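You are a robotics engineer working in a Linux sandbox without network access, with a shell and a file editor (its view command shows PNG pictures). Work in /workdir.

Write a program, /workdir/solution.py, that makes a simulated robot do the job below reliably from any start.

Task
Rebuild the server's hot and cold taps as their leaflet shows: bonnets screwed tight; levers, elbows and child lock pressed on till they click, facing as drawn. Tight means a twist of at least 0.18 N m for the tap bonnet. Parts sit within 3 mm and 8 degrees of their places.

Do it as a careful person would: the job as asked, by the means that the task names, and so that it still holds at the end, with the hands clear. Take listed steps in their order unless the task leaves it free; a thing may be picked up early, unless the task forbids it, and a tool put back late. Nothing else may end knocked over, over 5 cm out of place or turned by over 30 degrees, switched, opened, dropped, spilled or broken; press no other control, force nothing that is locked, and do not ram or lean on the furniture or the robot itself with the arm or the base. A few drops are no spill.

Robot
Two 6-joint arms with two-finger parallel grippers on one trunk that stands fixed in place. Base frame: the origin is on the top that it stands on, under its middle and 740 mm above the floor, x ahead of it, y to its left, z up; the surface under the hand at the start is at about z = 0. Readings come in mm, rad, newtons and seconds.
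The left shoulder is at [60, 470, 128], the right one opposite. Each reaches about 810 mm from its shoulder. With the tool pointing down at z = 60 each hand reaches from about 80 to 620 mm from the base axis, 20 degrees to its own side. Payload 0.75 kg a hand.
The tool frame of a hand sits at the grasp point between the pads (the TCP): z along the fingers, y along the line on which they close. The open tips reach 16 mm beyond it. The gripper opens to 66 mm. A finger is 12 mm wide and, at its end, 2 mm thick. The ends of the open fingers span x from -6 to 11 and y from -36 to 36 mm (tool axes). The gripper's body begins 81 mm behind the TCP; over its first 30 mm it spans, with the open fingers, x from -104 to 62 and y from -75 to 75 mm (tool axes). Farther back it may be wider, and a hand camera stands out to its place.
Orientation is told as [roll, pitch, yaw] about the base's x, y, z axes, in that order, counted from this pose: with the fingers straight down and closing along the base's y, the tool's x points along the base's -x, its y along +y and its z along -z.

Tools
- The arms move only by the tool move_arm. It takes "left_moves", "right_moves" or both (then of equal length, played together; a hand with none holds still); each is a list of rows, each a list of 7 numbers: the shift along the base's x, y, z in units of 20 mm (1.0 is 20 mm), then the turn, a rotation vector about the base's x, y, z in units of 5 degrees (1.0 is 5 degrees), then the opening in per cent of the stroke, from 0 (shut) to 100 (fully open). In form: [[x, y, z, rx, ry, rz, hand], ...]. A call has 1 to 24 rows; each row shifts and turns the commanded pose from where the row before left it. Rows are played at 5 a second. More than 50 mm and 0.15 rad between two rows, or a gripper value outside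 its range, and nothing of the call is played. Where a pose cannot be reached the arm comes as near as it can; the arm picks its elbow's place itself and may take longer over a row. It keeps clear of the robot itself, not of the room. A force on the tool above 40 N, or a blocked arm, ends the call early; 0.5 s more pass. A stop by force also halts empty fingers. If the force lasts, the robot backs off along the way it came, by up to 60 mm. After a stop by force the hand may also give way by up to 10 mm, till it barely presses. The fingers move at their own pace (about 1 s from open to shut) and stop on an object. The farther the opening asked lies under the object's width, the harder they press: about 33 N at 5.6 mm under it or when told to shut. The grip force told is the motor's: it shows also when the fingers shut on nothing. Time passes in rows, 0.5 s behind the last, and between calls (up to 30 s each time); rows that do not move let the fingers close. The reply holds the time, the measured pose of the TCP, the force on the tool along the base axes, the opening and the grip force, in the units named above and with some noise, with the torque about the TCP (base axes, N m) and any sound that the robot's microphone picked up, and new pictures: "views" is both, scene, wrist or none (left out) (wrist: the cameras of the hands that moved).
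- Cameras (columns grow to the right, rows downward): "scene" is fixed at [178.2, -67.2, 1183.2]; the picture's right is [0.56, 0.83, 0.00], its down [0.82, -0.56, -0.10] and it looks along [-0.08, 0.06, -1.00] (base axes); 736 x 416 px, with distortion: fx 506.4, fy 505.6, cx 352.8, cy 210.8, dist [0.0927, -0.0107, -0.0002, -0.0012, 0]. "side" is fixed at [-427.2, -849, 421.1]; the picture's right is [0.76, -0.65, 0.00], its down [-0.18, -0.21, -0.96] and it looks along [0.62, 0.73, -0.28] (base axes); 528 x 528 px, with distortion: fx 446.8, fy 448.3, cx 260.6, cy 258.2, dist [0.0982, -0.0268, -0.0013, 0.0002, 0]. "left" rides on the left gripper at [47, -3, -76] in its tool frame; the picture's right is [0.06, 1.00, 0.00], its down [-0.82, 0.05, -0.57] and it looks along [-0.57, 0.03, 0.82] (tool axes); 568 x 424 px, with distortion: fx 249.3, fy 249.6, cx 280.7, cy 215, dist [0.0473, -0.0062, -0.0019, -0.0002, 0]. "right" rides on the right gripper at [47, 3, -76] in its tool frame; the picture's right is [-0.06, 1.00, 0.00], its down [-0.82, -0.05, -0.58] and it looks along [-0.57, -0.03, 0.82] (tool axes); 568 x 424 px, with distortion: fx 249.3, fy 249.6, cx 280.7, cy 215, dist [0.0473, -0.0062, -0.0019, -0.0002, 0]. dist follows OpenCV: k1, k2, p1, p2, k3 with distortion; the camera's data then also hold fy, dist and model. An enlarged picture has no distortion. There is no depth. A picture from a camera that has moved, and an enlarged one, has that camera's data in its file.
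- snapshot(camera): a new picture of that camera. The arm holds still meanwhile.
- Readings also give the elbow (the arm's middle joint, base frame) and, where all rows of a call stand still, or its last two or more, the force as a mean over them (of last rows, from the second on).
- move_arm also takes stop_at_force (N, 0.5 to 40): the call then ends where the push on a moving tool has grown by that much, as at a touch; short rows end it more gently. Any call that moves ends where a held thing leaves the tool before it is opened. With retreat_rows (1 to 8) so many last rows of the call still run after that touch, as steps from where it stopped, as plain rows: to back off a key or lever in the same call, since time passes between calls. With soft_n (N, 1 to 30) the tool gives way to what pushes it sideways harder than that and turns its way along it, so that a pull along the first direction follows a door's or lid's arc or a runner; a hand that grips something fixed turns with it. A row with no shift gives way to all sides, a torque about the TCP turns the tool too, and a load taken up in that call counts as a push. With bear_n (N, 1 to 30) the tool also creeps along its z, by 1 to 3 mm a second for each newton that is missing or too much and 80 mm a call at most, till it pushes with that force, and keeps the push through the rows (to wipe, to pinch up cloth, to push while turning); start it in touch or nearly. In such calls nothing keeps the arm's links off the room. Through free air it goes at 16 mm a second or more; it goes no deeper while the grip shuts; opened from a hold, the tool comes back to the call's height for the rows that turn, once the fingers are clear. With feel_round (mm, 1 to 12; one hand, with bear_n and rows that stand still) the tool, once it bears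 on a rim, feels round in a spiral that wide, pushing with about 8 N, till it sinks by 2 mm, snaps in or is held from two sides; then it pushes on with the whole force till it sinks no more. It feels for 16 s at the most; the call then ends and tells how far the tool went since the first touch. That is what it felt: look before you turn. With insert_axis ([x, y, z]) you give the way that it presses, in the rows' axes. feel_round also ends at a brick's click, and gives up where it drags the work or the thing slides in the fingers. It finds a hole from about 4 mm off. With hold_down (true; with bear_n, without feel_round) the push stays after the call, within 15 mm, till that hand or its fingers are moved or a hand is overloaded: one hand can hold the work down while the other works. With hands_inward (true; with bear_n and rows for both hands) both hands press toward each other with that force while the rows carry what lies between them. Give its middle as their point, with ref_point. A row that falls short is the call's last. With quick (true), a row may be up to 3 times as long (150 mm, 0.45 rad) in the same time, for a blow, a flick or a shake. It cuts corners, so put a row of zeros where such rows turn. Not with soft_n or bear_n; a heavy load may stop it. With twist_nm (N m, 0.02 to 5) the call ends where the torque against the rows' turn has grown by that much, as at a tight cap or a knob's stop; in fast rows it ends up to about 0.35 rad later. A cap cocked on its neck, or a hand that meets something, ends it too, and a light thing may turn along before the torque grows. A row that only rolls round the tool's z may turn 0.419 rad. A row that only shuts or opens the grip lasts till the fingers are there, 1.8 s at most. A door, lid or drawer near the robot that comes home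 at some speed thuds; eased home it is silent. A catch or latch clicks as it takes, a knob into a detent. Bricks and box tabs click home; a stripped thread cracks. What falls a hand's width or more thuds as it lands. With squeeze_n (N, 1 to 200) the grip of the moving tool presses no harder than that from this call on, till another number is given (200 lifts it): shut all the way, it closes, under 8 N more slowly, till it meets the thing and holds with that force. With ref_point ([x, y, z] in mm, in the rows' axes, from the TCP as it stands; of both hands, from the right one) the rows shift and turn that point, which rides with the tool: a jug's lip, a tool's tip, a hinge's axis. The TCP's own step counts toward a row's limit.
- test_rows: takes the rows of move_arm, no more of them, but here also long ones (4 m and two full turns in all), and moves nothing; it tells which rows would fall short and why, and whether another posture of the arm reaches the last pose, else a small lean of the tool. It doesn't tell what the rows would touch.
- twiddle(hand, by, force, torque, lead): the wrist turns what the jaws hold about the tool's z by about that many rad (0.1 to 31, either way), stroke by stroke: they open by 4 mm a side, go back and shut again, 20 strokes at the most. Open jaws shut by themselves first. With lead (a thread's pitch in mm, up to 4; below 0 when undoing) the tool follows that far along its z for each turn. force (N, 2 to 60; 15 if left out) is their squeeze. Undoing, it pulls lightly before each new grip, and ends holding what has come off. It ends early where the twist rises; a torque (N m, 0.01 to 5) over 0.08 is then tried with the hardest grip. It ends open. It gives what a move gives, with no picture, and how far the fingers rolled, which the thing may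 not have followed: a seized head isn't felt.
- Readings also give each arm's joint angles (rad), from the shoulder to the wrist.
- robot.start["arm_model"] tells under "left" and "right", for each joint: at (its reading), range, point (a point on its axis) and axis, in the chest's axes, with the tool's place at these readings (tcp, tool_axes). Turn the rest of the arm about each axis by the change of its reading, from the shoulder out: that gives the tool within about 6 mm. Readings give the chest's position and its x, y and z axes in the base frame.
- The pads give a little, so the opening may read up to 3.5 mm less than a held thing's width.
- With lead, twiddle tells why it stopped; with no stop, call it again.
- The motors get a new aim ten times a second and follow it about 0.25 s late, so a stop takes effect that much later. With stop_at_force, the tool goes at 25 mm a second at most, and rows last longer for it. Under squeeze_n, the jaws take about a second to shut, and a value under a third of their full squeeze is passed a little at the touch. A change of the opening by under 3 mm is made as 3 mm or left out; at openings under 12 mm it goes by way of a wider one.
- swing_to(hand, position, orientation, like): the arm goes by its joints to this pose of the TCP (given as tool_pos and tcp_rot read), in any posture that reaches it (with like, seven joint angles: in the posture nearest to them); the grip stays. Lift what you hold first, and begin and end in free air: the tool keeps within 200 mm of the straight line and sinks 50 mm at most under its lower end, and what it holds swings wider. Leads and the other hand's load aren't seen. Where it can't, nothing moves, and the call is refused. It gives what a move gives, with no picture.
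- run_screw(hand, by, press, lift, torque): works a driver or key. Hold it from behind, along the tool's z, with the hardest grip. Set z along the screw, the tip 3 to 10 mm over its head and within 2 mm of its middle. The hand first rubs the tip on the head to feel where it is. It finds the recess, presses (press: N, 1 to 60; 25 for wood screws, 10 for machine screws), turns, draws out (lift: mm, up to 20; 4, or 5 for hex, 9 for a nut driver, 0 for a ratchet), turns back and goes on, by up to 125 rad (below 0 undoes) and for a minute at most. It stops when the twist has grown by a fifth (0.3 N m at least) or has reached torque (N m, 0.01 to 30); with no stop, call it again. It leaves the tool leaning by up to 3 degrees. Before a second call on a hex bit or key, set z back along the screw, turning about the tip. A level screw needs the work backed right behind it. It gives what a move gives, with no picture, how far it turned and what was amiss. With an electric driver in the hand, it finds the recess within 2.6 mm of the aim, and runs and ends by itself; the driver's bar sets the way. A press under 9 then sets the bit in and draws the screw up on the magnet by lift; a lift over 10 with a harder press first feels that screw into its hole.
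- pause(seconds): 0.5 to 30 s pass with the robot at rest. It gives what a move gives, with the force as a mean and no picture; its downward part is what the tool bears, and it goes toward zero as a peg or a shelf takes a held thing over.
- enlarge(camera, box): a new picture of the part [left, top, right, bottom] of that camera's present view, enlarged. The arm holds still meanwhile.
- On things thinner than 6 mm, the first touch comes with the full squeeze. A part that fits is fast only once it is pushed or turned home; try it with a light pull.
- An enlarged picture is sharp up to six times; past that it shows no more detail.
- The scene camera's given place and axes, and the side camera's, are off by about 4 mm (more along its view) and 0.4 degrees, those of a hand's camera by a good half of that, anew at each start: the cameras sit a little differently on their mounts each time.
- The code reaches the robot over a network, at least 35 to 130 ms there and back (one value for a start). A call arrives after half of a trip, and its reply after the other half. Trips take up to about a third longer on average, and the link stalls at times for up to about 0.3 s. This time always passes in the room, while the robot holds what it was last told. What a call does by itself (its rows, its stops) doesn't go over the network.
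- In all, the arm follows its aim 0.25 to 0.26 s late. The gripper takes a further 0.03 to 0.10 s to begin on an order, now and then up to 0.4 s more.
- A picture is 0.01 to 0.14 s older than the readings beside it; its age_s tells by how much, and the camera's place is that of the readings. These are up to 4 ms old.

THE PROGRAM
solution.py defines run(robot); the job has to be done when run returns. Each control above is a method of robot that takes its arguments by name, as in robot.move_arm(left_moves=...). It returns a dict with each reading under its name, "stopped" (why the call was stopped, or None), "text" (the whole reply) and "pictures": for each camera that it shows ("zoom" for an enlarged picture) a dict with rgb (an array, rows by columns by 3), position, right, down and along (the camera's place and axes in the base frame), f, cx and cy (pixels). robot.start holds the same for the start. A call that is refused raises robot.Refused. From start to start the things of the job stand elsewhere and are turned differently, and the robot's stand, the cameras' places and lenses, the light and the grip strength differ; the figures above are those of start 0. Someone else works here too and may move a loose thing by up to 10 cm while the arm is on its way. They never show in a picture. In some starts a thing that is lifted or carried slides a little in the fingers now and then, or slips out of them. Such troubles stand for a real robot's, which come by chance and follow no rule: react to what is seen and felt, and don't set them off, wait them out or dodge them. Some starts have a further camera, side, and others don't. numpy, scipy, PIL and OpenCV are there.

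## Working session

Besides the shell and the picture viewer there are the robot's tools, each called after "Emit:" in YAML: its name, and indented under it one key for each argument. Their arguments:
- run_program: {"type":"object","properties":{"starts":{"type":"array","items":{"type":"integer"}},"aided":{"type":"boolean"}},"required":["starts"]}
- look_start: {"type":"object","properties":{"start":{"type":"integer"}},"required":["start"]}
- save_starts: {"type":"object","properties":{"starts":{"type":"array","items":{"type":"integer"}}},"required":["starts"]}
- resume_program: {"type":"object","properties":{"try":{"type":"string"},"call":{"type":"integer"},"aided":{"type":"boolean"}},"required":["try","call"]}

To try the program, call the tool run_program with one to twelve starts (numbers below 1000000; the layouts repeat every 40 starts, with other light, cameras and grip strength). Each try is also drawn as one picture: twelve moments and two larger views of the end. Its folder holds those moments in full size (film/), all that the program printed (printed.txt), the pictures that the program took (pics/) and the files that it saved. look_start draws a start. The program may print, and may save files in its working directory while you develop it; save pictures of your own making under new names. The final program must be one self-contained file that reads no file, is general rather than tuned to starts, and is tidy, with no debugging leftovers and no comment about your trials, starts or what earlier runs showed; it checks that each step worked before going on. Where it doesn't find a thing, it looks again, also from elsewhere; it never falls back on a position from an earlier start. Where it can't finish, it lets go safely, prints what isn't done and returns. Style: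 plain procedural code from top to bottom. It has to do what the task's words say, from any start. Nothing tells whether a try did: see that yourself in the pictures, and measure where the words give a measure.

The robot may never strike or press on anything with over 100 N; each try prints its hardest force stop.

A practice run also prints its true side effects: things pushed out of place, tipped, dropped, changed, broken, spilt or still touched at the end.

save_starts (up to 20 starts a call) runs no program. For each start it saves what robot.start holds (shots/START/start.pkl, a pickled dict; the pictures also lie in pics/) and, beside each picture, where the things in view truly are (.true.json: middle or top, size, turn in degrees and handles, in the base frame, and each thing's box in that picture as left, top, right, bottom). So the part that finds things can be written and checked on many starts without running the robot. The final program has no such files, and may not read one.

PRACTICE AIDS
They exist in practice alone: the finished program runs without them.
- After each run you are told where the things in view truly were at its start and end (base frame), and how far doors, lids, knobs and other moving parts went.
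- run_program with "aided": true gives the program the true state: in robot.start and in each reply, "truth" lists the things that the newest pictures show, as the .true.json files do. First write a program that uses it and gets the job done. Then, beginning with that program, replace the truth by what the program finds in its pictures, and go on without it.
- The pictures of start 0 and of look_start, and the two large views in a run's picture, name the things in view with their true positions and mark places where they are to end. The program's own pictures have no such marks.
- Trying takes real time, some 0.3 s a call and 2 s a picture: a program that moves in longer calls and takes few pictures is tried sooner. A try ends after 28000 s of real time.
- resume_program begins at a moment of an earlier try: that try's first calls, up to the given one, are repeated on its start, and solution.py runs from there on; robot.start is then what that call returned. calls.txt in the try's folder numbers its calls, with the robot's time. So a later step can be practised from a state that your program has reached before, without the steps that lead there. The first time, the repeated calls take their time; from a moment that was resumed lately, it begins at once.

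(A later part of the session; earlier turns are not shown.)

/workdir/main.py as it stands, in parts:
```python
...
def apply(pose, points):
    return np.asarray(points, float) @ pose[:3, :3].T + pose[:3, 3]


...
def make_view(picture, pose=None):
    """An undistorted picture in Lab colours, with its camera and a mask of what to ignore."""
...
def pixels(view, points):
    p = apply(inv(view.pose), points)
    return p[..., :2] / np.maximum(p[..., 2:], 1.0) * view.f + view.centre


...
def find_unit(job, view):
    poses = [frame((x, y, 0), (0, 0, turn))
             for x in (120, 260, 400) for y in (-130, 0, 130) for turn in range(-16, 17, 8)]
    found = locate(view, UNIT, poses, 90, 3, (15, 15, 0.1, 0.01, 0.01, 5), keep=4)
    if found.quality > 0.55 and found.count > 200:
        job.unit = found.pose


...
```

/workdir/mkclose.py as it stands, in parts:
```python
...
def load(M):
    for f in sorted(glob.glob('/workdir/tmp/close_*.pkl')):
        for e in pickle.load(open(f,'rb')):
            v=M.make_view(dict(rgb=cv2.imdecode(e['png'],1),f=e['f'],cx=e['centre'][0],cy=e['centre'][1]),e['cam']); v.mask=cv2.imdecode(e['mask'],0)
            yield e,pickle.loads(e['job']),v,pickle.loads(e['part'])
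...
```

```bash
cd /workdir && sed -n 1700,2140p solution.py
```

```text
    take_turn(job, arm)
    poses = np.array([pointing(arm, point, lean, roll, (12, 0, distance))
                      for lean in range(-30, 46, 15) for roll in range(-150, 151, 30)])
    q = joints_for(arm, poses)
    turn = np.abs(q[:, 5] - arm.q[5])
    costs = posture_costs(job, arm, poses, poses, STROKE) + 0.3 * turn + 6 * anew * (turn < 1.3)
    if point[2] < MANIFOLD_Z:
        costs = with_sight(job, costs, poses @ arm.mount, point, 16)
    return costs.min() < np.inf and travel(job, arm, q[costs.argmin()], STROKE)


def confirm(job, view, part):
    """Notes a find anew if a close picture shows it plainly, though against the unit."""
    view, screens = without_unit(job, view, place_of(part)), unit_pieces(job)
    found = locate(view, SHAPES[part.kind], [part.pose], 7, 0.6, RESTING, screens)
    least = np.clip(1.4 - part.quality, 0.55, 0.72)
    part = thing(part.kind, found.pose, max(found.quality, 0.72))
    if found.quality > least and found.count > 50 and has_colour(view, part, screens):
        part.near = True
        note(job, part)


def search_plate(job):
    """Looks from above for a stem that stands on the plate, against the unit or behind it."""
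    plate, screens = placed(UNIT, job.unit)[1], unit_pieces(job)
    u = np.clip(pixels(job.scene, hull_points(plate)), 12, np.array(job.scene.size) - 12)
    view = scene_view(job, [int(x) for x in np.r_[u.min(0) - 12, u.max(0) + 12]])
    view = without_unit(job, view, plate.at[:3, 3])
    mask_robot(job, view)
    for other in job.things:
        if other.kind in KINDS and other.quality > SURE:
            mask_points(view, apply(other.pose, inner_points(SHAPES[other.kind])), 3)
    spots = apply(plate.at, [(x, y, 2) for x in range(-63, 64, 9) for y in range(-108, 109, 9)])

    def room_at(spot):
        return min(distance_to(piece, spot + [(0, 0, 15), (0, 0, 48)]).min() for piece in screens)

    poses = [frame(spot) for spot in spots if room_at(spot) > 4]
    found = locate(view, SHAPES["stem"], poses, 4.5, 0.8, RESTING, screens, keep=10)
    part = thing("stem", found.pose, found.quality)
    plain = found.quality > 0.6 and found.count > 40 and has_colour(view, part, screens)
    if plain and room_at(found.pose[:3, 3]) > 2.5:
        part.quality = 0.5 if refuted(job, part) else part.quality
        note(job, part)


def look_closer(job, part, arm=None):
    """Replaces a find by what a close picture shows there."""
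    place = place_of(part)
    arm = arm or nearest_arm(job, place)

    def seen():
        return any(norm(place_of(other) - place) < 20 for other in loose(job, part.kind))

    arrived = go_look(job, arm, place, 100)
    forget(job, [part])
    if arrived:
        view = hand_view(job, arm, round_about(place, 65))
        scan(job, with_own_mask(view))
        if not seen() and by_the_unit(job, part):
            confirm(job, view, part)
    if not seen():
        job.found_empty.append(place)


def table_spots(job):
    """Points on the top where a part may lie."""
    spots = np.array([(x, y, 10.0) for x in range(-120, 630, 30) for y in range(-540, 541, 30)])
    free = within_reach(job, spots)
    for piece in robot_body(job) + placed(UNIT[:1], job.unit):
        free &= distance_to(piece, spots) > 4
    for leaflet in loose(job, "leaflet"):
        x, y, _ = apply(inv(leaflet.pose), spots).T
        free &= (x < 0) | (np.abs(y) > 215)
    return spots[free]


def unseen_in(view, spots):
    seen = [in_sight(view, spots + offset) for offset in round_about(np.zeros(3), 12)]
    return spots[~np.all(seen, 0)]


def missing(job, names):
    return [name for name in names
            if sum(part.quality > SURE for part in loose(job, name)) < len(wanted(job, name))]


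def clear_doubts(job, names):
    """Has a close look at doubtful finds, the likeliest first, while such parts are missing."""
    for name in names:
        for part in sorted(loose(job, name), key=lambda part: -part.quality):
            noted = any(part is other for other in job.things)
            if noted and part.quality <= SURE and missing(job, [name]):
                look_closer(job, part)


def search(job, names, everywhere):
    """Looks for parts of some kinds: from above, then with the hands, either where that view is
    blocked or everywhere."""
    for arm in job.arms:
        park(job, arm)
    spots = unseen = table_spots(job)
    size, u = np.array(job.scene.size), pixels(job.scene, spots)
    for corner in np.ndindex(4, 4):
        low = np.array(corner) / 3 * 0.7 * size
        if ((u > low) & (u < low + 0.3 * size)).all(1).sum() > 3:
            view = scene_view(job, [int(x) for x in np.r_[low, low + 0.3 * size]])
            scan(job, view, names)
            unseen = unseen_in(view, unseen)
    if "stem" in missing(job, names):
        search_plate(job)
    clear_doubts(job, names)
    unseen = spots if everywhere else unseen
    while len(unseen) and missing(job, names):
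        crowd = (norm(unseen[:, None] - unseen, axis=2) < 80).sum(1)
        spot = unseen[np.argmax(crowd * np.exp(-norm(unseen - job.unit[:3, 3], axis=1) / 120))]
        arm = nearest_arm(job, spot)
        if go_look(job, arm, spot, 150):
            view = hand_view(job, arm, round_about(spot, 100))
            scan(job, view, names)
            unseen = unseen_in(view, unseen)
            clear_doubts(job, names)
        unseen = unseen[norm(unseen - spot, axis=1) > 50]
    job.dropped.update(missing(job, names))
    for name in KINDS:
        surplus = sorted(loose(job, name), key=lambda part: -part.quality)[len(wanted(job, name)):]
        forget(job, [part for part in surplus if part.quality < 0.75])


# ---------------------------------------------------------------------------------- handling

def miss(arm, goal):
    """How far the pinch lies from where it should: across, and up or down."""
    error = apply(arm.pose, PINCH) - apply(goal, PINCH)
    return norm(error[:2]), abs(error[2])


def settle(job, arm, goal, across=0.7, along=1.2):
    """Corrects the tool's place a few times. Tells whether it ends at least fairly near."""
    for _ in range(5):
        if np.less(miss(arm, goal), (across, along)).all() or not glide(job, arm, goal, 6.0):
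            break
    return np.less(miss(arm, goal), (across + 1.5, along + 2)).all()


def withdraw(job, arm, height=35):
    glide(job, arm, lifted(arm.pose, height), 8)
    if not arm.order_known:
        renew_order(job, arm)


def let_go(job, arm, opening, height=35):
    """Takes the strain off the arm, opens the fingers and lifts the hand."""
    set_grip(job, arm, arm.opening)
    set_grip(job, arm, opening)
    job.in_hand = None
    withdraw(job, arm, height)


def look_at_part(job, arm, part, reach, in_front=()):
    """Fits a loose part anew in a close picture. Tells whether it is still there."""
    shape, middle = SHAPES[part.kind], place_of(part)
    view = hand_view(job, arm, round_about(middle, footprint(part.kind) / 2 + 15 + reach))
    view = without_unit(job, view, middle) if by_the_unit(job, part) else view
    screens = unit_pieces(job) + list(in_front)
    screens += block_pieces(job) if part.kind != "ring" else []
    pose = part.pose
    if part.kind == "spring" and pose[2, 2] < 0.5:
        pose, reach = on_glitter(view, pose, reach), 1.5
    found = locate(view, shape, [pose], reach, 0.6, part.spread, screens)
    if found.quality < 0.7:
        poses = [lifted(pose, height) for height in (-7, -3.5, 3.5, 7)
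                 if heights_of(shape, pose)[0] + height > -4.5]
        spread = np.maximum(part.spread, (0, 0, 2.5, 1, 1, 0))
        other = locate(view, shape, poses, reach, 0.6, spread, screens, keep=4)
        found = other if other.quality > found.quality + 0.12 else found
    if found.quality < (0.3 if colour_share(view, part.kind, found.pose, screens) > 0.2 else 0.55):
        return False
    part.pose = found.pose
    return True


def held_shapes(arm, plan):
    """Rubber is flattened between the fingers, to their opening and what the pads give."""
    shares = {min((arm.width + give) / plan.way.width, 1) for give in (0.5, 1.4, 2.3)}
    return [placed(SHAPES[plan.part.kind], inv(plan.held) @ np.diag([1, share, 1, 1]) @ plan.held)
            for share in (shares if KINDS[plan.part.kind].soft else [1])]


def look_in_hand(job, plan, more=()):
    """Fits the held part anew: it may have slid between the pads, or swung about them.
    Returns the picture, which also shows some more points, or None if the part is gone."""
    arm, part = plan.arm, plan.part
    about = arm.pose @ frame(PINCH)
    points = apply(arm.pose @ plan.held, inner_points(SHAPES[part.kind]))
    view = hand_view(job, arm, np.vstack([points, round_about(about[:3, 3], 28), *more]))
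    scale, widths = scale_at(view, about[:3, 3]), (5, 4, 2.5, 1.5, 1, 1)
    spin, spins = (1.5, [0]) if KINDS[part.kind].round else (4, [-10, 0, 10])
    narrow, wide = (1, 0.3, 1.5, 1.5, 3, spin), (2, 0.6, 2.5, 2, 5, spin + 0.5)
    found, shape = max(((fit(view, shape, arm.pose @ plan.held, about, narrow, None, widths, 0.6),
                         shape) for shape in held_shapes(arm, plan)), key=lambda x: x[0].quality)
    if found.quality < 0.72 * plan.quality:
        trials, merit = [], max(found.quality + 0.08, 0.42)
        for angle, depth, turn in product(range(-32, 33, 8), (-5, 0, 5), spins):
            pose = about @ frame((0, 0, depth), (0, angle, turn)) @ frame(-PINCH) @ plan.held
            score, shift = best_shift(view, shape, pose, 4 * scale, max(1, round(scale / 2)), 1.0)
            trials.append((score, swung(view, pose, about[:3, 3], shift)))
        for _, pose in sorted(trials, key=lambda trial: -trial[0])[:3]:
            other = fit(view, shape, pose, about, wide, None, widths, 0.6)
            moved = six_of(inv(plan.held) @ inv(arm.pose) @ other.pose)
            worth = other.quality - 0.2 * norm(moved[3:]) - 0.012 * norm(moved[:3])
            if worth > merit:
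                found, merit = other, worth
    if found.quality < 0.35 or arm.width < 0.4 * plan.way.width:
        return None
    plan.held, plan.quality = inv(arm.pose) @ found.pose, (plan.quality + found.quality) / 2
    return view


def close_on(job, plan):
    """Shuts the fingers on the part, which centres it between them."""
    arm, part = plan.arm, plan.part
    shut(job, arm, KINDS[part.kind].squeeze)
    plan.held, plan.quality = inv(arm.pose) @ part.pose, 0.75
    plan.held[1, 3] -= apply(plan.held @ plan.way.grip, PINCH)[1]
    job.in_hand = plan


def pick(job, plan):
    """Takes up a part. Tells whether it is in the hand."""
    arm, part, way = plan.arm, plan.part, plan.way
    take_turn(job, arm)
    hover = hover_height(part, way.grip)
    top = heights_of(SHAPES[part.kind], part.pose)[1] - apply(part.pose @ way.grip, PINCH)[2]
    plan.start = part.pose @ way.grip
    above = joints_for(arm, lifted(plan.start, hover))
    done = travel(job, arm, above, way.width + ROOM_FOR_FINGERS)
    for height, reach in ((top + 8, 12), (1.5, 4)):
        if done and not look_at_part(job, arm, part, reach):
            job.failed_grips.append((plan.start, 2))
            part.near = False
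            withdraw(job, arm, 15)
            return False
        plan.start = part.pose @ way.grip
        goal = lifted(plan.start, height)
        done = done and glide(job, arm, goal, 6) and miss(arm, goal)[1] < 8
    if not (done and settle(job, arm, plan.start)):
        job.failed_grips.append((plan.start, 4 if done else 20))
        part.near = False
        withdraw(job, arm, hover)
        return False
    close_on(job, plan)
    forget(job, [part])
    for height, step in ((12, 3), (hover, 8)):
        glide(job, arm, lifted(plan.start, height), step)
    if look_in_hand(job, plan):
        return True
    job.failed_grips.append((plan.start, 4))
    put_back(job, plan)
    return False


def put_back(job, plan):
    """Lets go of whatever is in the hand where the part was taken up, and counts it as lost."""
    arm, part = plan.arm, plan.part
    if holds_something(job, arm):
        above = lifted(plan.start, hover_height(part, plan.way.grip))
        there = norm(miss(arm, above)) < 10
        if there or travel(job, arm, joints_for(arm, above), load=load_of(plan)):
            glide(job, arm, lifted(plan.start, 3), 5, free=False)
    let_go(job, arm, plan.way.width + ROOM_FOR_FINGERS)
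    job.dropped.add(part.kind)
    job.things.append(thing(part.kind, part.pose))


def load_of(plan):
    return covering_balls(placed(SHAPES[plan.part.kind], plan.held), 3)


def carry(job, plan):
    """Brings the held part over its target. Returns the pose that it is to get, or None."""
    arm, target = plan.arm, plan.target
    for _ in range(4):
        held = plan.held
        costs = goal_costs(job, arm, plan.part, inv(held), arm.width, target, 10)
        if costs.min() == np.inf:
            break
        goal = target.poses[costs.argmin()]
        above = target.above[costs.argmin()] @ inv(held) @ KINDS[plan.part.kind].cant
        arrived = travel(job, arm, joints_for(arm, above), load=load_of(plan))
        plan.view = look_in_hand(job, plan, [round_about(goal[:3, 3], 70)])
        if plan.view is None:
            break
        if arrived and norm(six_of(inv(held) @ plan.held)[3:]) < 0.12:
            return goal
    return None


def stir_down(job, arm, start, goal, radius, rows=20):
    """Lowers the tool in small circles, so that the held part's edge doesn't stick on a rim."""
    share = np.arange(1, rows + 1) / rows
    angle, size = np.arange(rows) * 2 * np.pi / 5, radius * np.minimum(1, 2 * (1 - share))
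    places = start[:3, 3] + np.outer(share, goal[:3, 3] - start[:3, 3])
    places[:, :2] += size[:, None] * np.c_[np.cos(angle), np.sin(angle)]
    path = joints_for(arm, pose_of(np.tile(goal[:3, :3], (rows, 1, 1)), places))
    return follow(job, arm, path, free=False)


def feel_way_in(job, arm):
    """Lets the hand feel round till the held part sinks onto its post."""
    play(job, arm, [arm.order] * 3, bear_n=6, feel_round=4, insert_axis=[0, 0, -1])
    renew_order(job, arm)


def lower(job, plan, goal, attempt):
    """Lowers the held part onto its tap, aiming by what the hand's camera shows.
    Returns how far the tool stays over its goal, or None if the part is gone."""
    arm, spec, point = plan.arm, KINDS[plan.part.kind], goal[:3, 3]

    def aim(height):
        screens = placed(SHAPES[plan.part.kind], arm.pose @ plan.held)
        lead = spec.lead * unit(np.cross(arm.pose[:3, 1], [0, 0, -1]))
        lead += spec.short * unit((arm.shoulder - point) * [1, 1, 0])
        seen = unit_shift(job, plan.view, point, screens) @ goal
        return frame(lead + [0, 0, height - spec.let_go]) @ seen @ inv(plan.held) @ spec.cant

    for height in sorted({spec.clear + 4, spec.mouth + 4}, reverse=True):
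        glide(job, arm, aim(height), 6)
        if spec.by_feel:
            shut(job, arm, 25)
        plan.view = look_in_hand(job, plan, [round_about(point, 40)])
        if plan.view is None:
            return None
    start = aim(spec.mouth + 1.5)
    glide(job, arm, start, 3)
    settle(job, arm, start, 0.5, 1.5)
    end = lifted(start, spec.let_go - spec.mouth - 1.5)
    if spec.by_feel and attempt and angle_between(goal[:3, 0], job.unit[:3, 0]) < 3:
        feel_way_in(job, arm)
    elif spec.stir:
        stir_down(job, arm, start, end, spec.stir + 0.35 * attempt)
    else:
        glide(job, arm, end, 1)
        settle(job, arm, end, 0.45, 0.9)
    return apply(arm.pose, PINCH)[2] - apply(end, PINCH)[2]


def insert(job, plan):
    """Puts the held part on its tap, lifting it for another try where it sticks on an edge.
    Tells whether it was let go there."""
    arm, spec = plan.arm, KINDS[plan.part.kind]
    for attempt in range(3):
        goal = carry(job, plan)
        if goal is None:
            break
        clicks = job.clicks
        gap = lower(job, plan, goal, attempt)
        if gap is not None and (gap < 3.2 or (attempt == 2 and not (spec.top and gap > 6))):
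            plan.part.pose, plan.part.clicked = arm.pose @ plan.held, job.clicks > clicks
            let_go(job, arm, max(arm.width, plan.way.width) + spec.opens)
            return True
        withdraw(job, arm, spec.clear + 8 - spec.let_go)
    return False


def put_down(job, plan):
    """Puts the held part down on the top. Tells whether it got there."""
    goal = carry(job, plan)
    if goal is None:
        return False
    arm, part, pose = plan.arm, plan.part, goal @ inv(plan.held)
    glide(job, arm, lifted(pose, 6), 6)
    settle(job, arm, lifted(pose, 6), 2, 1.5)
    glide(job, arm, lifted(pose, -0.5), 1.5, free=False)
    let_go(job, arm, plan.way.width + ROOM_FOR_FINGERS + 4, 45)
    job.dropped.add(part.kind)
    job.things.append(thing(part.kind, goal))
    return True


def way_out(job, plan, spring):
    """The level shift that takes a hooked spring to where there is the most room round it."""
    arm, shifts = plan.arm, np.vstack([far * level_ways(10) for far in (25, 40, 55)])
    ends, load = place_of(spring) + shifts, covering_balls(placed(SHAPES["stem"], plan.held), 1.5)
    rooms = [clearance(job, arm, joints_for(arm, straight(arm.pose, frame(shift) @ arm.pose, 5)),
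                       arm.width, [spring], load).min() for shift in shifts]
    free = np.min([distance_to(piece, ends + [0, 0, height])
                   for piece, _ in obstacles(job, [spring]) for height in (40, 70)], 0)
    plate = placed(UNIT, job.unit)[1]
    beyond = (np.abs(apply(inv(plate.at), ends)) - plate.half)[:, :2].max(1)
    merits = (np.minimum(free, 40) + 10 * np.minimum(rooms, 0) - norm(shifts, axis=1) / 10
              - np.select([beyond < -10, beyond < 14], [0, 40], 20))
    return shifts[merits.argmax()]


def hook_out(job, plan):
    """Puts the held stem's end into a spring and draws that into the open."""
    arm, spring, goal = plan.arm, plan.target.hooked, carry(job, plan)
    if goal is None:
        return False
    in_spring = inv(frame(spring.pose[:3, 3])) @ goal

    def aim(back):
        return frame(spring.pose[:3, 3]) @ in_spring @ frame((0, 0, back)) @ inv(plan.held)

    found = True
    for back, reach in ((35, 8), (16, 3)):
        glide(job, arm, aim(back), 6)
        found = found and look_in_hand(job, plan) and look_at_part(
            job, arm, spring, reach, placed(SHAPES["stem"], arm.pose @ plan.held))
    if found and settle(job, arm, aim(13), 0.5, 1.5) and glide(job, arm, aim(0), 2):
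        shift = way_out(job, plan, spring)
        spring.pose = frame(shift + 2 * unit(shift)) @ spring.pose
        glide(job, arm, aim(0), 2.5)
        spring.pose = frame(-2 * unit(shift)) @ spring.pose
        glide(job, arm, aim(0), 1)
    for back, step in ((16, 2), (75, 8)):
        glide(job, arm, aim(back), step)
    spring.near = False
    return True


def move_part(job, plan):
    """Carries out a plan. Tells whether the part was let go at its target."""
    if not pick(job, plan):
        return False
    if plan.target.hooked and hook_out(job, plan):
        plan.target = tap_target(job, "stem", wanted(job, "stem")[0])
    if not plan.target.hooked and (insert if plan.target.side else put_down)(job, plan):
        return True
    job.failed_grips.append((plan.start, 3))
    put_back(job, plan)
    return False


# --------------------------------------------------------------------------------- fastening

STIFFNESS = np.array([43, 265, 227, 10, 37, 10.4])
THREAD_PITCH = 2.0
ROLL_RANGE = 140.0
```

```bash
cd /workdir && sed -n 2140,2560p solution.py
```

```text
def inspect(job, arm, part, side, height):
    """Fits a part on a tap anew, if need be from a second side. Tells whether it was seen."""
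    point, finds = seat_of(job, part.kind, side, max(KINDS[part.kind].seat + 10, 78))[:3, 3], []
    for anew in (False, True):
        if all(found.quality < 0.6 for found in finds) and go_look(job, arm, point, 65, anew):
            view = hand_view(job, arm, round_about(point, 45 if KINDS[part.kind].round else 60))
            finds.append(find_on_tap(job, view, part, side, height))
    found = max(finds, key=lambda found: found.quality, default=None)
    if found is None or found.quality < (0.6 if KINDS[part.kind].grey else 0.45):
        return False
    part.pose, part.quality = found.pose, found.quality
    return True


def find_on_tap(job, view, part, side, height):
    """The best fit of a part on a tap: upright near some height, or else perched at any slant."""
    spec, shape = KINDS[part.kind], SHAPES[part.kind]
    turn = 0 if spec.round else turn_of(job, part)
    others = imagined(job, [other for other in job.things if other is not part])
    expected = seat_of(job, part.kind, side, height, turn)
    shift = unit_shift(others, view, apply(expected, middle_of(shape)), placed(shape, expected))
    view.pose = inv(shift) @ view.pose
    screens = placed(UNIT, job.unit) + fitted_pieces(others)
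    poses = [seat_of(job, part.kind, side, height + up, turn + more) for up in (0, -1, 1)
             for more in ((0,) if spec.round else range(-40, 41, 8))]
    spread = (0.4, 0.4, 2, 1.5, 1.5, 1) if spec.round else (1, 1, 2, 3, 3, 5)
    if part.kind == "spring":
        return locate(view, shape, poses, 1.5, 0.6, (1, 1, 1, 4, 4, 1), screens, keep=3)
    found = locate(view, shape, poses, 0, 0.6, spread, screens, keep=3)
    if not spec.round and found.quality < 0.75:
        poses = [seat_of(job, part.kind, side, height, turn + more) for more in range(48, 313, 8)]
        other = locate(view, shape, poses, 0, 0.6, spread, screens, keep=3)
        found = other if other.quality > found.quality + 0.05 else found
    if not spec.round and found.quality < 0.75:
        turn = heading((inv(job.unit) @ found.pose)[:3, 0])
        poses = [seat_of(job, part.kind, side, height, turn + more) @ swing((0, 0, 5), 14 * axis)
                 for more in (-10, 0, 10) for axis in level_ways(30)]
        other = locate(view, shape, poses, 2, 0.6, (1.5, 1.5, 2, 8, 8, 8), screens, keep=6)
        found = other if other.quality > found.quality + 0.08 else found
    if spec.round and colour_share(view, part.kind, found.pose, screens) > 0.6 and (
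            colour_outside(view, part.kind, found.pose) < 0.1):
        found.quality = max(found.quality, 0.7)
    if found.quality < 0.7:
        top, tilts, reach = ((RIM_Z, (14, 27, 38), 5) if part.kind == "ring"
                             else (spec.mouth, (10, 25, 40, 60), 9))
        poses = [seat_of(job, part.kind, side, top - down, turn)
                 @ swing(middle_of(shape), tilt * axis)
                 for down in (0, 6) for tilt in tilts for axis in level_ways(30)]
        perched = locate(view, shape, poses, reach, 0.7, PERCHED, screens, keep=6)
        if perched.quality > max(found.quality + 0.04 + reach / 100, 0.55):
            found = perched
    mirrors = part.kind == "bonnet" and found.quality > 0.7
    if colour_share(view, part.kind, found.pose, screens) < 0.4 and not mirrors:
        found.quality -= 0.28
    return found


def sits(job, part, side, rise):
    """Whether a part is on its tap's axis, at most by some height over its seat."""
    off = inv(seat_of(job, part.kind, side)) @ part.pose
    return norm(off[:2, 3]) < 3 and off[2, 3] < rise and angle_between(off[:3, 2], [0, 0, 1]) < 9


def turn_of(job, part):
    return heading((inv(job.unit) @ part.pose)[:3, 0])


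def rise_of(job, part):
    """How far a part on a tap stands over its seat."""
    return (inv(job.unit) @ part.pose)[2, 3] - KINDS[part.kind].seat


def over(arm, point, roll, in_tool=PINCH):
    """The tool on a point, as upright as the arm's reach allows."""
    for lean in range(0, 30, 2):
        if joints_for(arm, pointing(arm, point + [0, 0, 25], lean, 0, in_tool))[2] > 0.45:
            break
    return pointing(arm, point, lean, roll, in_tool)


def come_down_on(job, arm, part, height, roll, opening, in_tool=PINCH):
    """Brings the tool to some height on a fitted part's axis. Returns that point, or None."""
    point = seat_of(job, part.kind, part.side)[:3, 3] + [0, 0, height]
    top = max(heights_of(SHAPES[part.kind], part.pose)[1], 108 * (part.kind == "bonnet"))
    above = np.array([0, 0, top + 14 - point[2]])
    take_turn(job, arm)
    if not travel(job, arm, joints_for(arm, over(arm, point + above, roll, in_tool)), opening):
        return None
    point = apply(unit_shift(job, hand_view(job, arm, round_about(point, 60)), point), point)
    goal = over(arm, point, roll, in_tool)
    for rise in (min(above[2], 18) / 2, 0):
        glide(job, arm, lifted(goal, rise), 5)
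    if settle(job, arm, goal):
        return point
    withdraw(job, arm)
    return None


def twist(job, arm, point, first, last, sink=0.0):
    """Rolls the tool about the upright through a point. Returns by how much the wrist then lags."""
    count = int(abs(last - first) / 7.5) + 1
    poses = [over(arm, point - [0, 0, sink * share], first + (last - first) * share)
             for share in np.arange(1, count + 1) / count]
    path = joints_for(arm, np.array(poses))
    follow(job, arm, path, free=False)
    return path[-1, 5] - arm.q[5]


def screw_down(job, part):
    """Runs a bonnet down with a light grip, then tightens it in small steps with a hard one."""
    arm = nearest_arm(job, part.pose[:3, 3])
    for _ in range(10):
        rise = rise_of(job, part)
        free_turn = min((rise - 0.6) / THREAD_PITCH * 360, 2 * ROLL_RANGE)
        point = come_down_on(job, arm, part, rise + 10.5, ROLL_RANGE, 46)
        if point is None:
            continue
        tight = False
        if free_turn > 40:
            shut(job, arm, 12)
            sink = free_turn / 360 * THREAD_PITCH
            twist(job, arm, point, ROLL_RANGE, ROLL_RANGE - free_turn, sink)
        else:
            shut(job, arm, 200)
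            roll, lags = ROLL_RANGE, [0.0]
            while not tight and roll > -ROLL_RANGE:
                step = 5 if lags[-1] < 0.015 else 1.5
                lags.append(twist(job, arm, point, roll, roll - step))
                roll, tight = roll - step, lags[-1] > 0.04 or min(lags[-5:]) > 0.025
                point = point - [0, 0, step / 360 * THREAD_PITCH]
        let_go(job, arm, 46)
        if not inspect(job, arm, part, part.side, KINDS["bonnet"].seat + rise - 1):
            return False
        if tight:
            return rise_of(job, part) < 1.5
    return False


def push_ring_down(job, arm, part):
    """Pushes a ring that sticks on the tap's neck down to its seat, a finger on either side."""
    roll = (heading(part.pose[:3, 2]) - heading(part.pose[:3, 3] - arm.shoulder)) % 180 - 90
    height = heights_of(SHAPES["ring"], part.pose)[1] + 2 - KINDS["ring"].seat
    point = come_down_on(job, arm, part, height, roll, 31, TIP)
    if point is not None:
        start = over(arm, point, roll, TIP)
        stir_down(job, arm, start, lifted(start, 7 - height), 1.0)
        withdraw(job, arm, 40)


def level_ring(job, arm, part, pull):
    """Takes a ring that hangs askew on the rim lightly by its sides, and eases it over the rim,
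    pulling it some way toward its high side."""
    low = unit(part.pose[:3, 2] * [1, 1, 0])
    axis, tilt = np.cross([0, 0, 1], low), angle_between(part.pose[:3, 2], [0, 0, 1])
    roll = (heading(low) - heading(part.pose[:3, 3] - arm.shoulder) + 90) % 180 - 90
    middle, seat = place_of(part), seat_of(job, "ring", part.side)[:3, 3]
    point = come_down_on(job, arm, part, middle[2] - seat[2], roll, 44, PINCH - [0, 0, 1.5])
    if point is None:
        return
    upright, off_axis = over(arm, point, roll, PINCH - [0, 0, 1.5]), (middle - seat) @ low

    def holding(aside, height, slope):
        return (frame(aside * low + [0, 0, height - middle[2]])
                @ swing(point, (slope - tilt / 2) * axis) @ upright)

    glide(job, arm, holding(off_axis, middle[2], tilt), 2)
    settle(job, arm, holding(off_axis, middle[2], tilt))
    set_grip(job, arm, 35.4, squeeze_n=200)
    stages = [arm.pose, holding(0.3 - pull, RIM_Z + 0.8, 9), holding(-pull, RIM_Z - 2.5, 0),
              holding(0, 73, 0)]
    path = np.vstack([straight(a, b, 1.0, 2.0) for a, b in zip(stages, stages[1:])])
    follow(job, arm, joints_for(arm, path), free=False)
    let_go(job, arm, 44, 45)


def seat_ring(job, part):
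    """Works a ring down its tap's neck. Tells whether it lies on its seat."""
    arm = nearest_arm(job, part.pose[:3, 3])
    for attempt in range(8):
        if sits(job, part, part.side, 2):
            return True
        if angle_between(part.pose[:3, 2], [0, 0, 1]) > (19 if attempt % 2 == 0 else 12):
            level_ring(job, arm, part, (0.6, 1.6, 2.6, 1.1)[attempt % 4])
        else:
            push_ring_down(job, arm, part)
        if not inspect(job, arm, part, part.side, KINDS["ring"].seat):
            return False
    return sits(job, part, part.side, 3)


def pull_loose(job, arm):
    """Grips a part that has clicked on, and pulls till it gives."""
    shut(job, arm, 200)
    start = arm.pose
    for height in range(4, 20, 3):
        if arm.pose[2, 3] < start[2, 3] + 3:
            glide(job, arm, lifted(start, height), 3, free=False)


def facing_right(job, part):
    return KINDS[part.kind].round or abs(turn_of(job, part)) < (5.5 if part.clicked else 2.5)


def align(job, part):
    """Turns a lever or an elbow on its post till it faces as drawn."""
    spec, arm = KINDS[part.kind], nearest_arm(job, part.pose[:3, 3])
    way = spec.holds[0]
    for _ in range(4):
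        if facing_right(job, part):
            return True
        turn = turn_of(job, part)
        last = heading(job.unit[:3, 0]) - heading(part.pose[:3, 3] - arm.shoulder)
        last = min(last + np.arange(-360, 361, 180), key=lambda roll: abs(roll + 0.6 * turn))
        first, last = last + turn, np.clip(last, -160, 160)
        height = rise_of(job, part) + way.frames[0][2, 3]
        point = come_down_on(job, arm, part, height, first, way.width + 12)
        if point is not None:
            if part.clicked:
                pull_loose(job, arm)
                point, part.clicked = point + [0, 0, 2.5], False
            else:
                shut(job, arm, min(spec.squeeze, 10))
            twist(job, arm, point, first, last)
            let_go(job, arm, way.width + 12)
            part.pose = part.pose @ frame(degrees=(0, 0, last - first))
        if not (inspect(job, arm, part, part.side, spec.seat + 1)
                and sits(job, part, part.side, 5.5)):
            return False
    return abs(turn_of(job, part)) < 6


def press(job, part):
    """Pushes on a part, harder each time, till it clicks. Tells whether it bore the fingers."""
    arm, (height, opening) = nearest_arm(job, part.pose[:3, 3]), KINDS[part.kind].top
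    point = come_down_on(job, arm, part, height + 4, 0, opening, TIP)
    if point is None:
        return False
    clicks = job.clicks
    touching = glide(job, arm, over(arm, point - [0, 0, 6], 0, TIP), 1.5, free=False)
    orders = joints_for(arm, arm.order)
    nudged = tool_pose(arm, arm.q + 1e-4 * np.eye(6)) @ np.r_[TIP, 1]
    per_newton = (apply(arm.pose, TIP)[2] - nudged[:, 2]) / 0.1 / STIFFNESS
    for force in (20, 30, 38, 46):
        if touching and job.clicks == clicks:
            shares = np.array([0.4, 0.7, 0.9, 1, 1, 1, 1, 1, 1, 0.5, 0])[:, None]
            touching = play(job, arm, tool_pose(arm, orders + shares * force * per_newton))
    part.clicked, borne = job.clicks > clicks, apply(arm.pose, TIP)[2] > point[2] - 11
    withdraw(job, arm, 25)
    return borne


def press_home(job, part):
    """Turns a part as drawn and presses it till it clicks, or has borne every push on its seat."""
    spec, arm, pushes = KINDS[part.kind], nearest_arm(job, part.pose[:3, 3]), 0
    for _ in range(4):
        if not align(job, part):
            return False
        if not part.clicked:
            pushes += press(job, part)
        seen = inspect(job, arm, part, part.side, spec.seat + 1 - part.clicked)
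        if not (seen or part.clicked):
            return False
        part.clicked = part.clicked or (pushes >= 3 and sits(job, part, part.side, 1.3))
        if part.clicked and facing_right(job, part):
            return True
    return False


def fasten(job, part):
    """Does what a part on its tap still needs. Tells whether it is home."""
    if part.kind == "bonnet":
        return screw_down(job, part)
    if part.kind == "ring":
        return seat_ring(job, part)
    return KINDS[part.kind].top is None or press_home(job, part)


# ----------------------------------------------------------------------------------- the job

def note_on_tap(job, arm, part, side):
    """Looks whether a part lies on a tap, and notes how: in its place or perched."""
    spec = KINDS[part.kind]
    rise = 6 if part.kind == "bonnet" else 1 if spec.top else 0
    if not inspect(job, arm, part, side, spec.seat + rise):
        job.dropped.add(part.kind)
        return False
    forget(job, [other for other in loose(job, part.kind)
                 if norm(place_of(other) - place_of(part)) < 20])
    job.things.append(part)
    if sits(job, part, side, rise + 4.5) or part.kind == "ring":
        part.side, part.doubt = side, 0.5
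    else:
        part.side, part.spread, part.near, part.quality = None, PERCHED, True, 1.5
    return True


def check_tap(job, arm, part, side):
    """Notes a part that was left on a tap, if need be with the other hand's camera. If it is gone,
    spring and stem may have gone with it: they count as lost where the part under them is seen."""
    arms = sorted(job.arms, key=lambda other: other is not arm)
    seen = any(note_on_tap(job, each, part, side) for each in arms)
    if seen or part.kind not in ("spring", "ring", "bonnet"):
        return
    inner = [other for name in ("spring", "stem", "cup") for other in job.things
             if other.kind == name and other.side == side]
    for other in inner:
        if inspect(job, arm, other, side, KINDS[other.kind].seat):
            return
        forget(job, [other])
        job.dropped.add(other.kind)
    job.things += inner


def look_for_strays(job, arm, name):
    """A part that got away may have come to lie on a tap."""
    for side in wanted(job, name):
        note_on_tap(job, arm, thing(name, seat_of(job, name, side)), side)


def bring_part(job, name):
    """Makes the next move with the loose parts of one kind, or first has a close look at them.
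    Tells whether there is such a move."""
    plan = choose_plan(job, name)
    unsure = [plan.part, plan.target.hooked] if plan else likeliest(job, name)
    unsure = [part for part in unsure if part and not part.near]
    if unsure:
        look_closer(job, unsure[0], plan and plan.arm)
    elif plan is None:
        return False
    elif move_part(job, plan):
        if plan.target.side:
            check_tap(job, plan.arm, plan.part, plan.target.side)
    elif plan.held is not None and norm((plan.arm.pose - job.unit)[:2, 3]) < 150:
        look_for_strays(job, plan.arm, plan.part.kind)
    return True


def kinds_to_do(job):
    return [name for name, spec in KINDS.items()
            if sum(part.kind == name and part.fast for part in job.things) < len(spec.sides)]


def assemble(job):
    """Fits and fastens the parts in the leaflet's order. Returns why it had to give up, if so."""
    steps, setbacks, searches = Counter(), Counter(), Counter()
    while kinds_to_do(job):
        name = kinds_to_do(job)[0]
        part = next((p for p in job.things if p.kind == name and p.side and not p.fast), None)
        steps[name] += 1
        if steps[name] > 50 or setbacks[name] > 3:
            return f"The {name} could not be fitted."
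        if part:
            part.fast = fasten(job, part)
            if not part.fast:
                setbacks[name] += 1
                forget(job, [part])
                check_tap(job, nearest_arm(job, place_of(part)), part, part.side)
        elif loose(job, name):
            if not bring_part(job, name):
                setbacks[name] += 1
                forget(job, loose(job, name))
                job.dropped.add(name)
        elif searches[name] < 6:
            searches[name] += 1
            if name in job.dropped:
                look_for_strays(job, job.arms[searches[name] % 2], name)
            if missing(job, [name]):
                search(job, [name], searches[name] > 1)
        else:
            return f"The {name} was not found."
    return None


def prepare(job):
    """Measures cameras and arms, and finds the things. Tells whether the tap unit is among them."""
    for arm in job.arms:
        measure_mount(arm, make_view(job.robot.start["pictures"][arm.hand]))
        renew_order(job, arm)
        high, parked = drawn_in(arm.q[0]), drawn_in(0.3 * arm.side)
        follow(job, arm, np.vstack([joint_line(arm, arm.q, high), joint_line(arm, high, parked)]))
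    if not (find_fixtures(job) and calibrate(job)):
        return False
    for arm in job.arms:
        park(job, arm)
    job.scene = align_scene(job)
    for everywhere in (False, True):
        if missing(job, KINDS):
            search(job, list(KINDS), everywhere)
    return True


def stand_back(job):
    """Lets go of whatever is still held, and parks the arms."""
    if job.in_hand:
        put_back(job, job.in_hand)
    for arm in job.arms:
        if arm.opening == 0 and arm.width > 1.5:
            let_go(job, arm, arm.width + ROOM_FOR_FINGERS)
        park(job, arm)


def run(robot):
    """Does the job, tells what isn't done, and takes the hands away."""
    job = Record(robot=robot, arms=[make_arm(robot.start, hand) for hand in HANDS], unit=None,
                 things=[], scene=None, scene_shift=np.eye(4), dropped=set(), found_empty=[],
                 failed_grips=[], clicks=0, in_hand=None)
    take_readings(job, robot.start)
    try:
        hindrance = assemble(job) if prepare(job) else "The tap unit was not found."
    except (robot.Refused, ValueError) as trouble:
        hindrance = f"The work was broken off: {trouble}."
    if hindrance:
        print(hindrance, "Not done:", ", ".join(kinds_to_do(job)))
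    else:
        print("Both taps are rebuilt.")
    try:
        stand_back(job)
    except robot.Refused as trouble:
        print(f"The arms could not be parked: {trouble}")
```

```bash
cd /workdir; ls shots | wc -l; cat > t120.py <<'E'
import glob,pickle,cv2,numpy as np,solution as S
tiles={}
for f in glob.glob('shots/*/start.pkl'):
    n=int(f.split('/')[1])
    if n%40 in tiles: continue
    st=pickle.load(open(f,'rb')); v=S.make_view(st['pictures']['scene']); job=S.Record(unit=None)
    S.find_unit(job,v)
    if job.unit is None: print('no unit',n); continue
    y,x=np.meshgrid(np.linspace(130,-130,170),np.linspace(110,-50,105))
    p=S.apply(job.unit,np.stack([x,y,0*x+64],-1)); u=S.pixels(v,p).astype(np.float32)
    t=cv2.remap(v.rgb,u,None,cv2.INTER_CUBIC)[...,::-1].copy(); cv2.putText(t,str(n%40),(2,100),0,0.5,(0,255,255),1); tiles[n%40]=t
T=[tiles[k] for k in sorted(tiles)]; print(len(T))
while len(T)%8: T.append(0*T[0])
cv2.imwrite('tmp/a.png',np.vstack([np.hstack(T[i:i+8]) for i in range(0,len(T),8)]))
E
./py t120.py
```

```text
40
no unit 11
no unit 19
no unit 30
37
```

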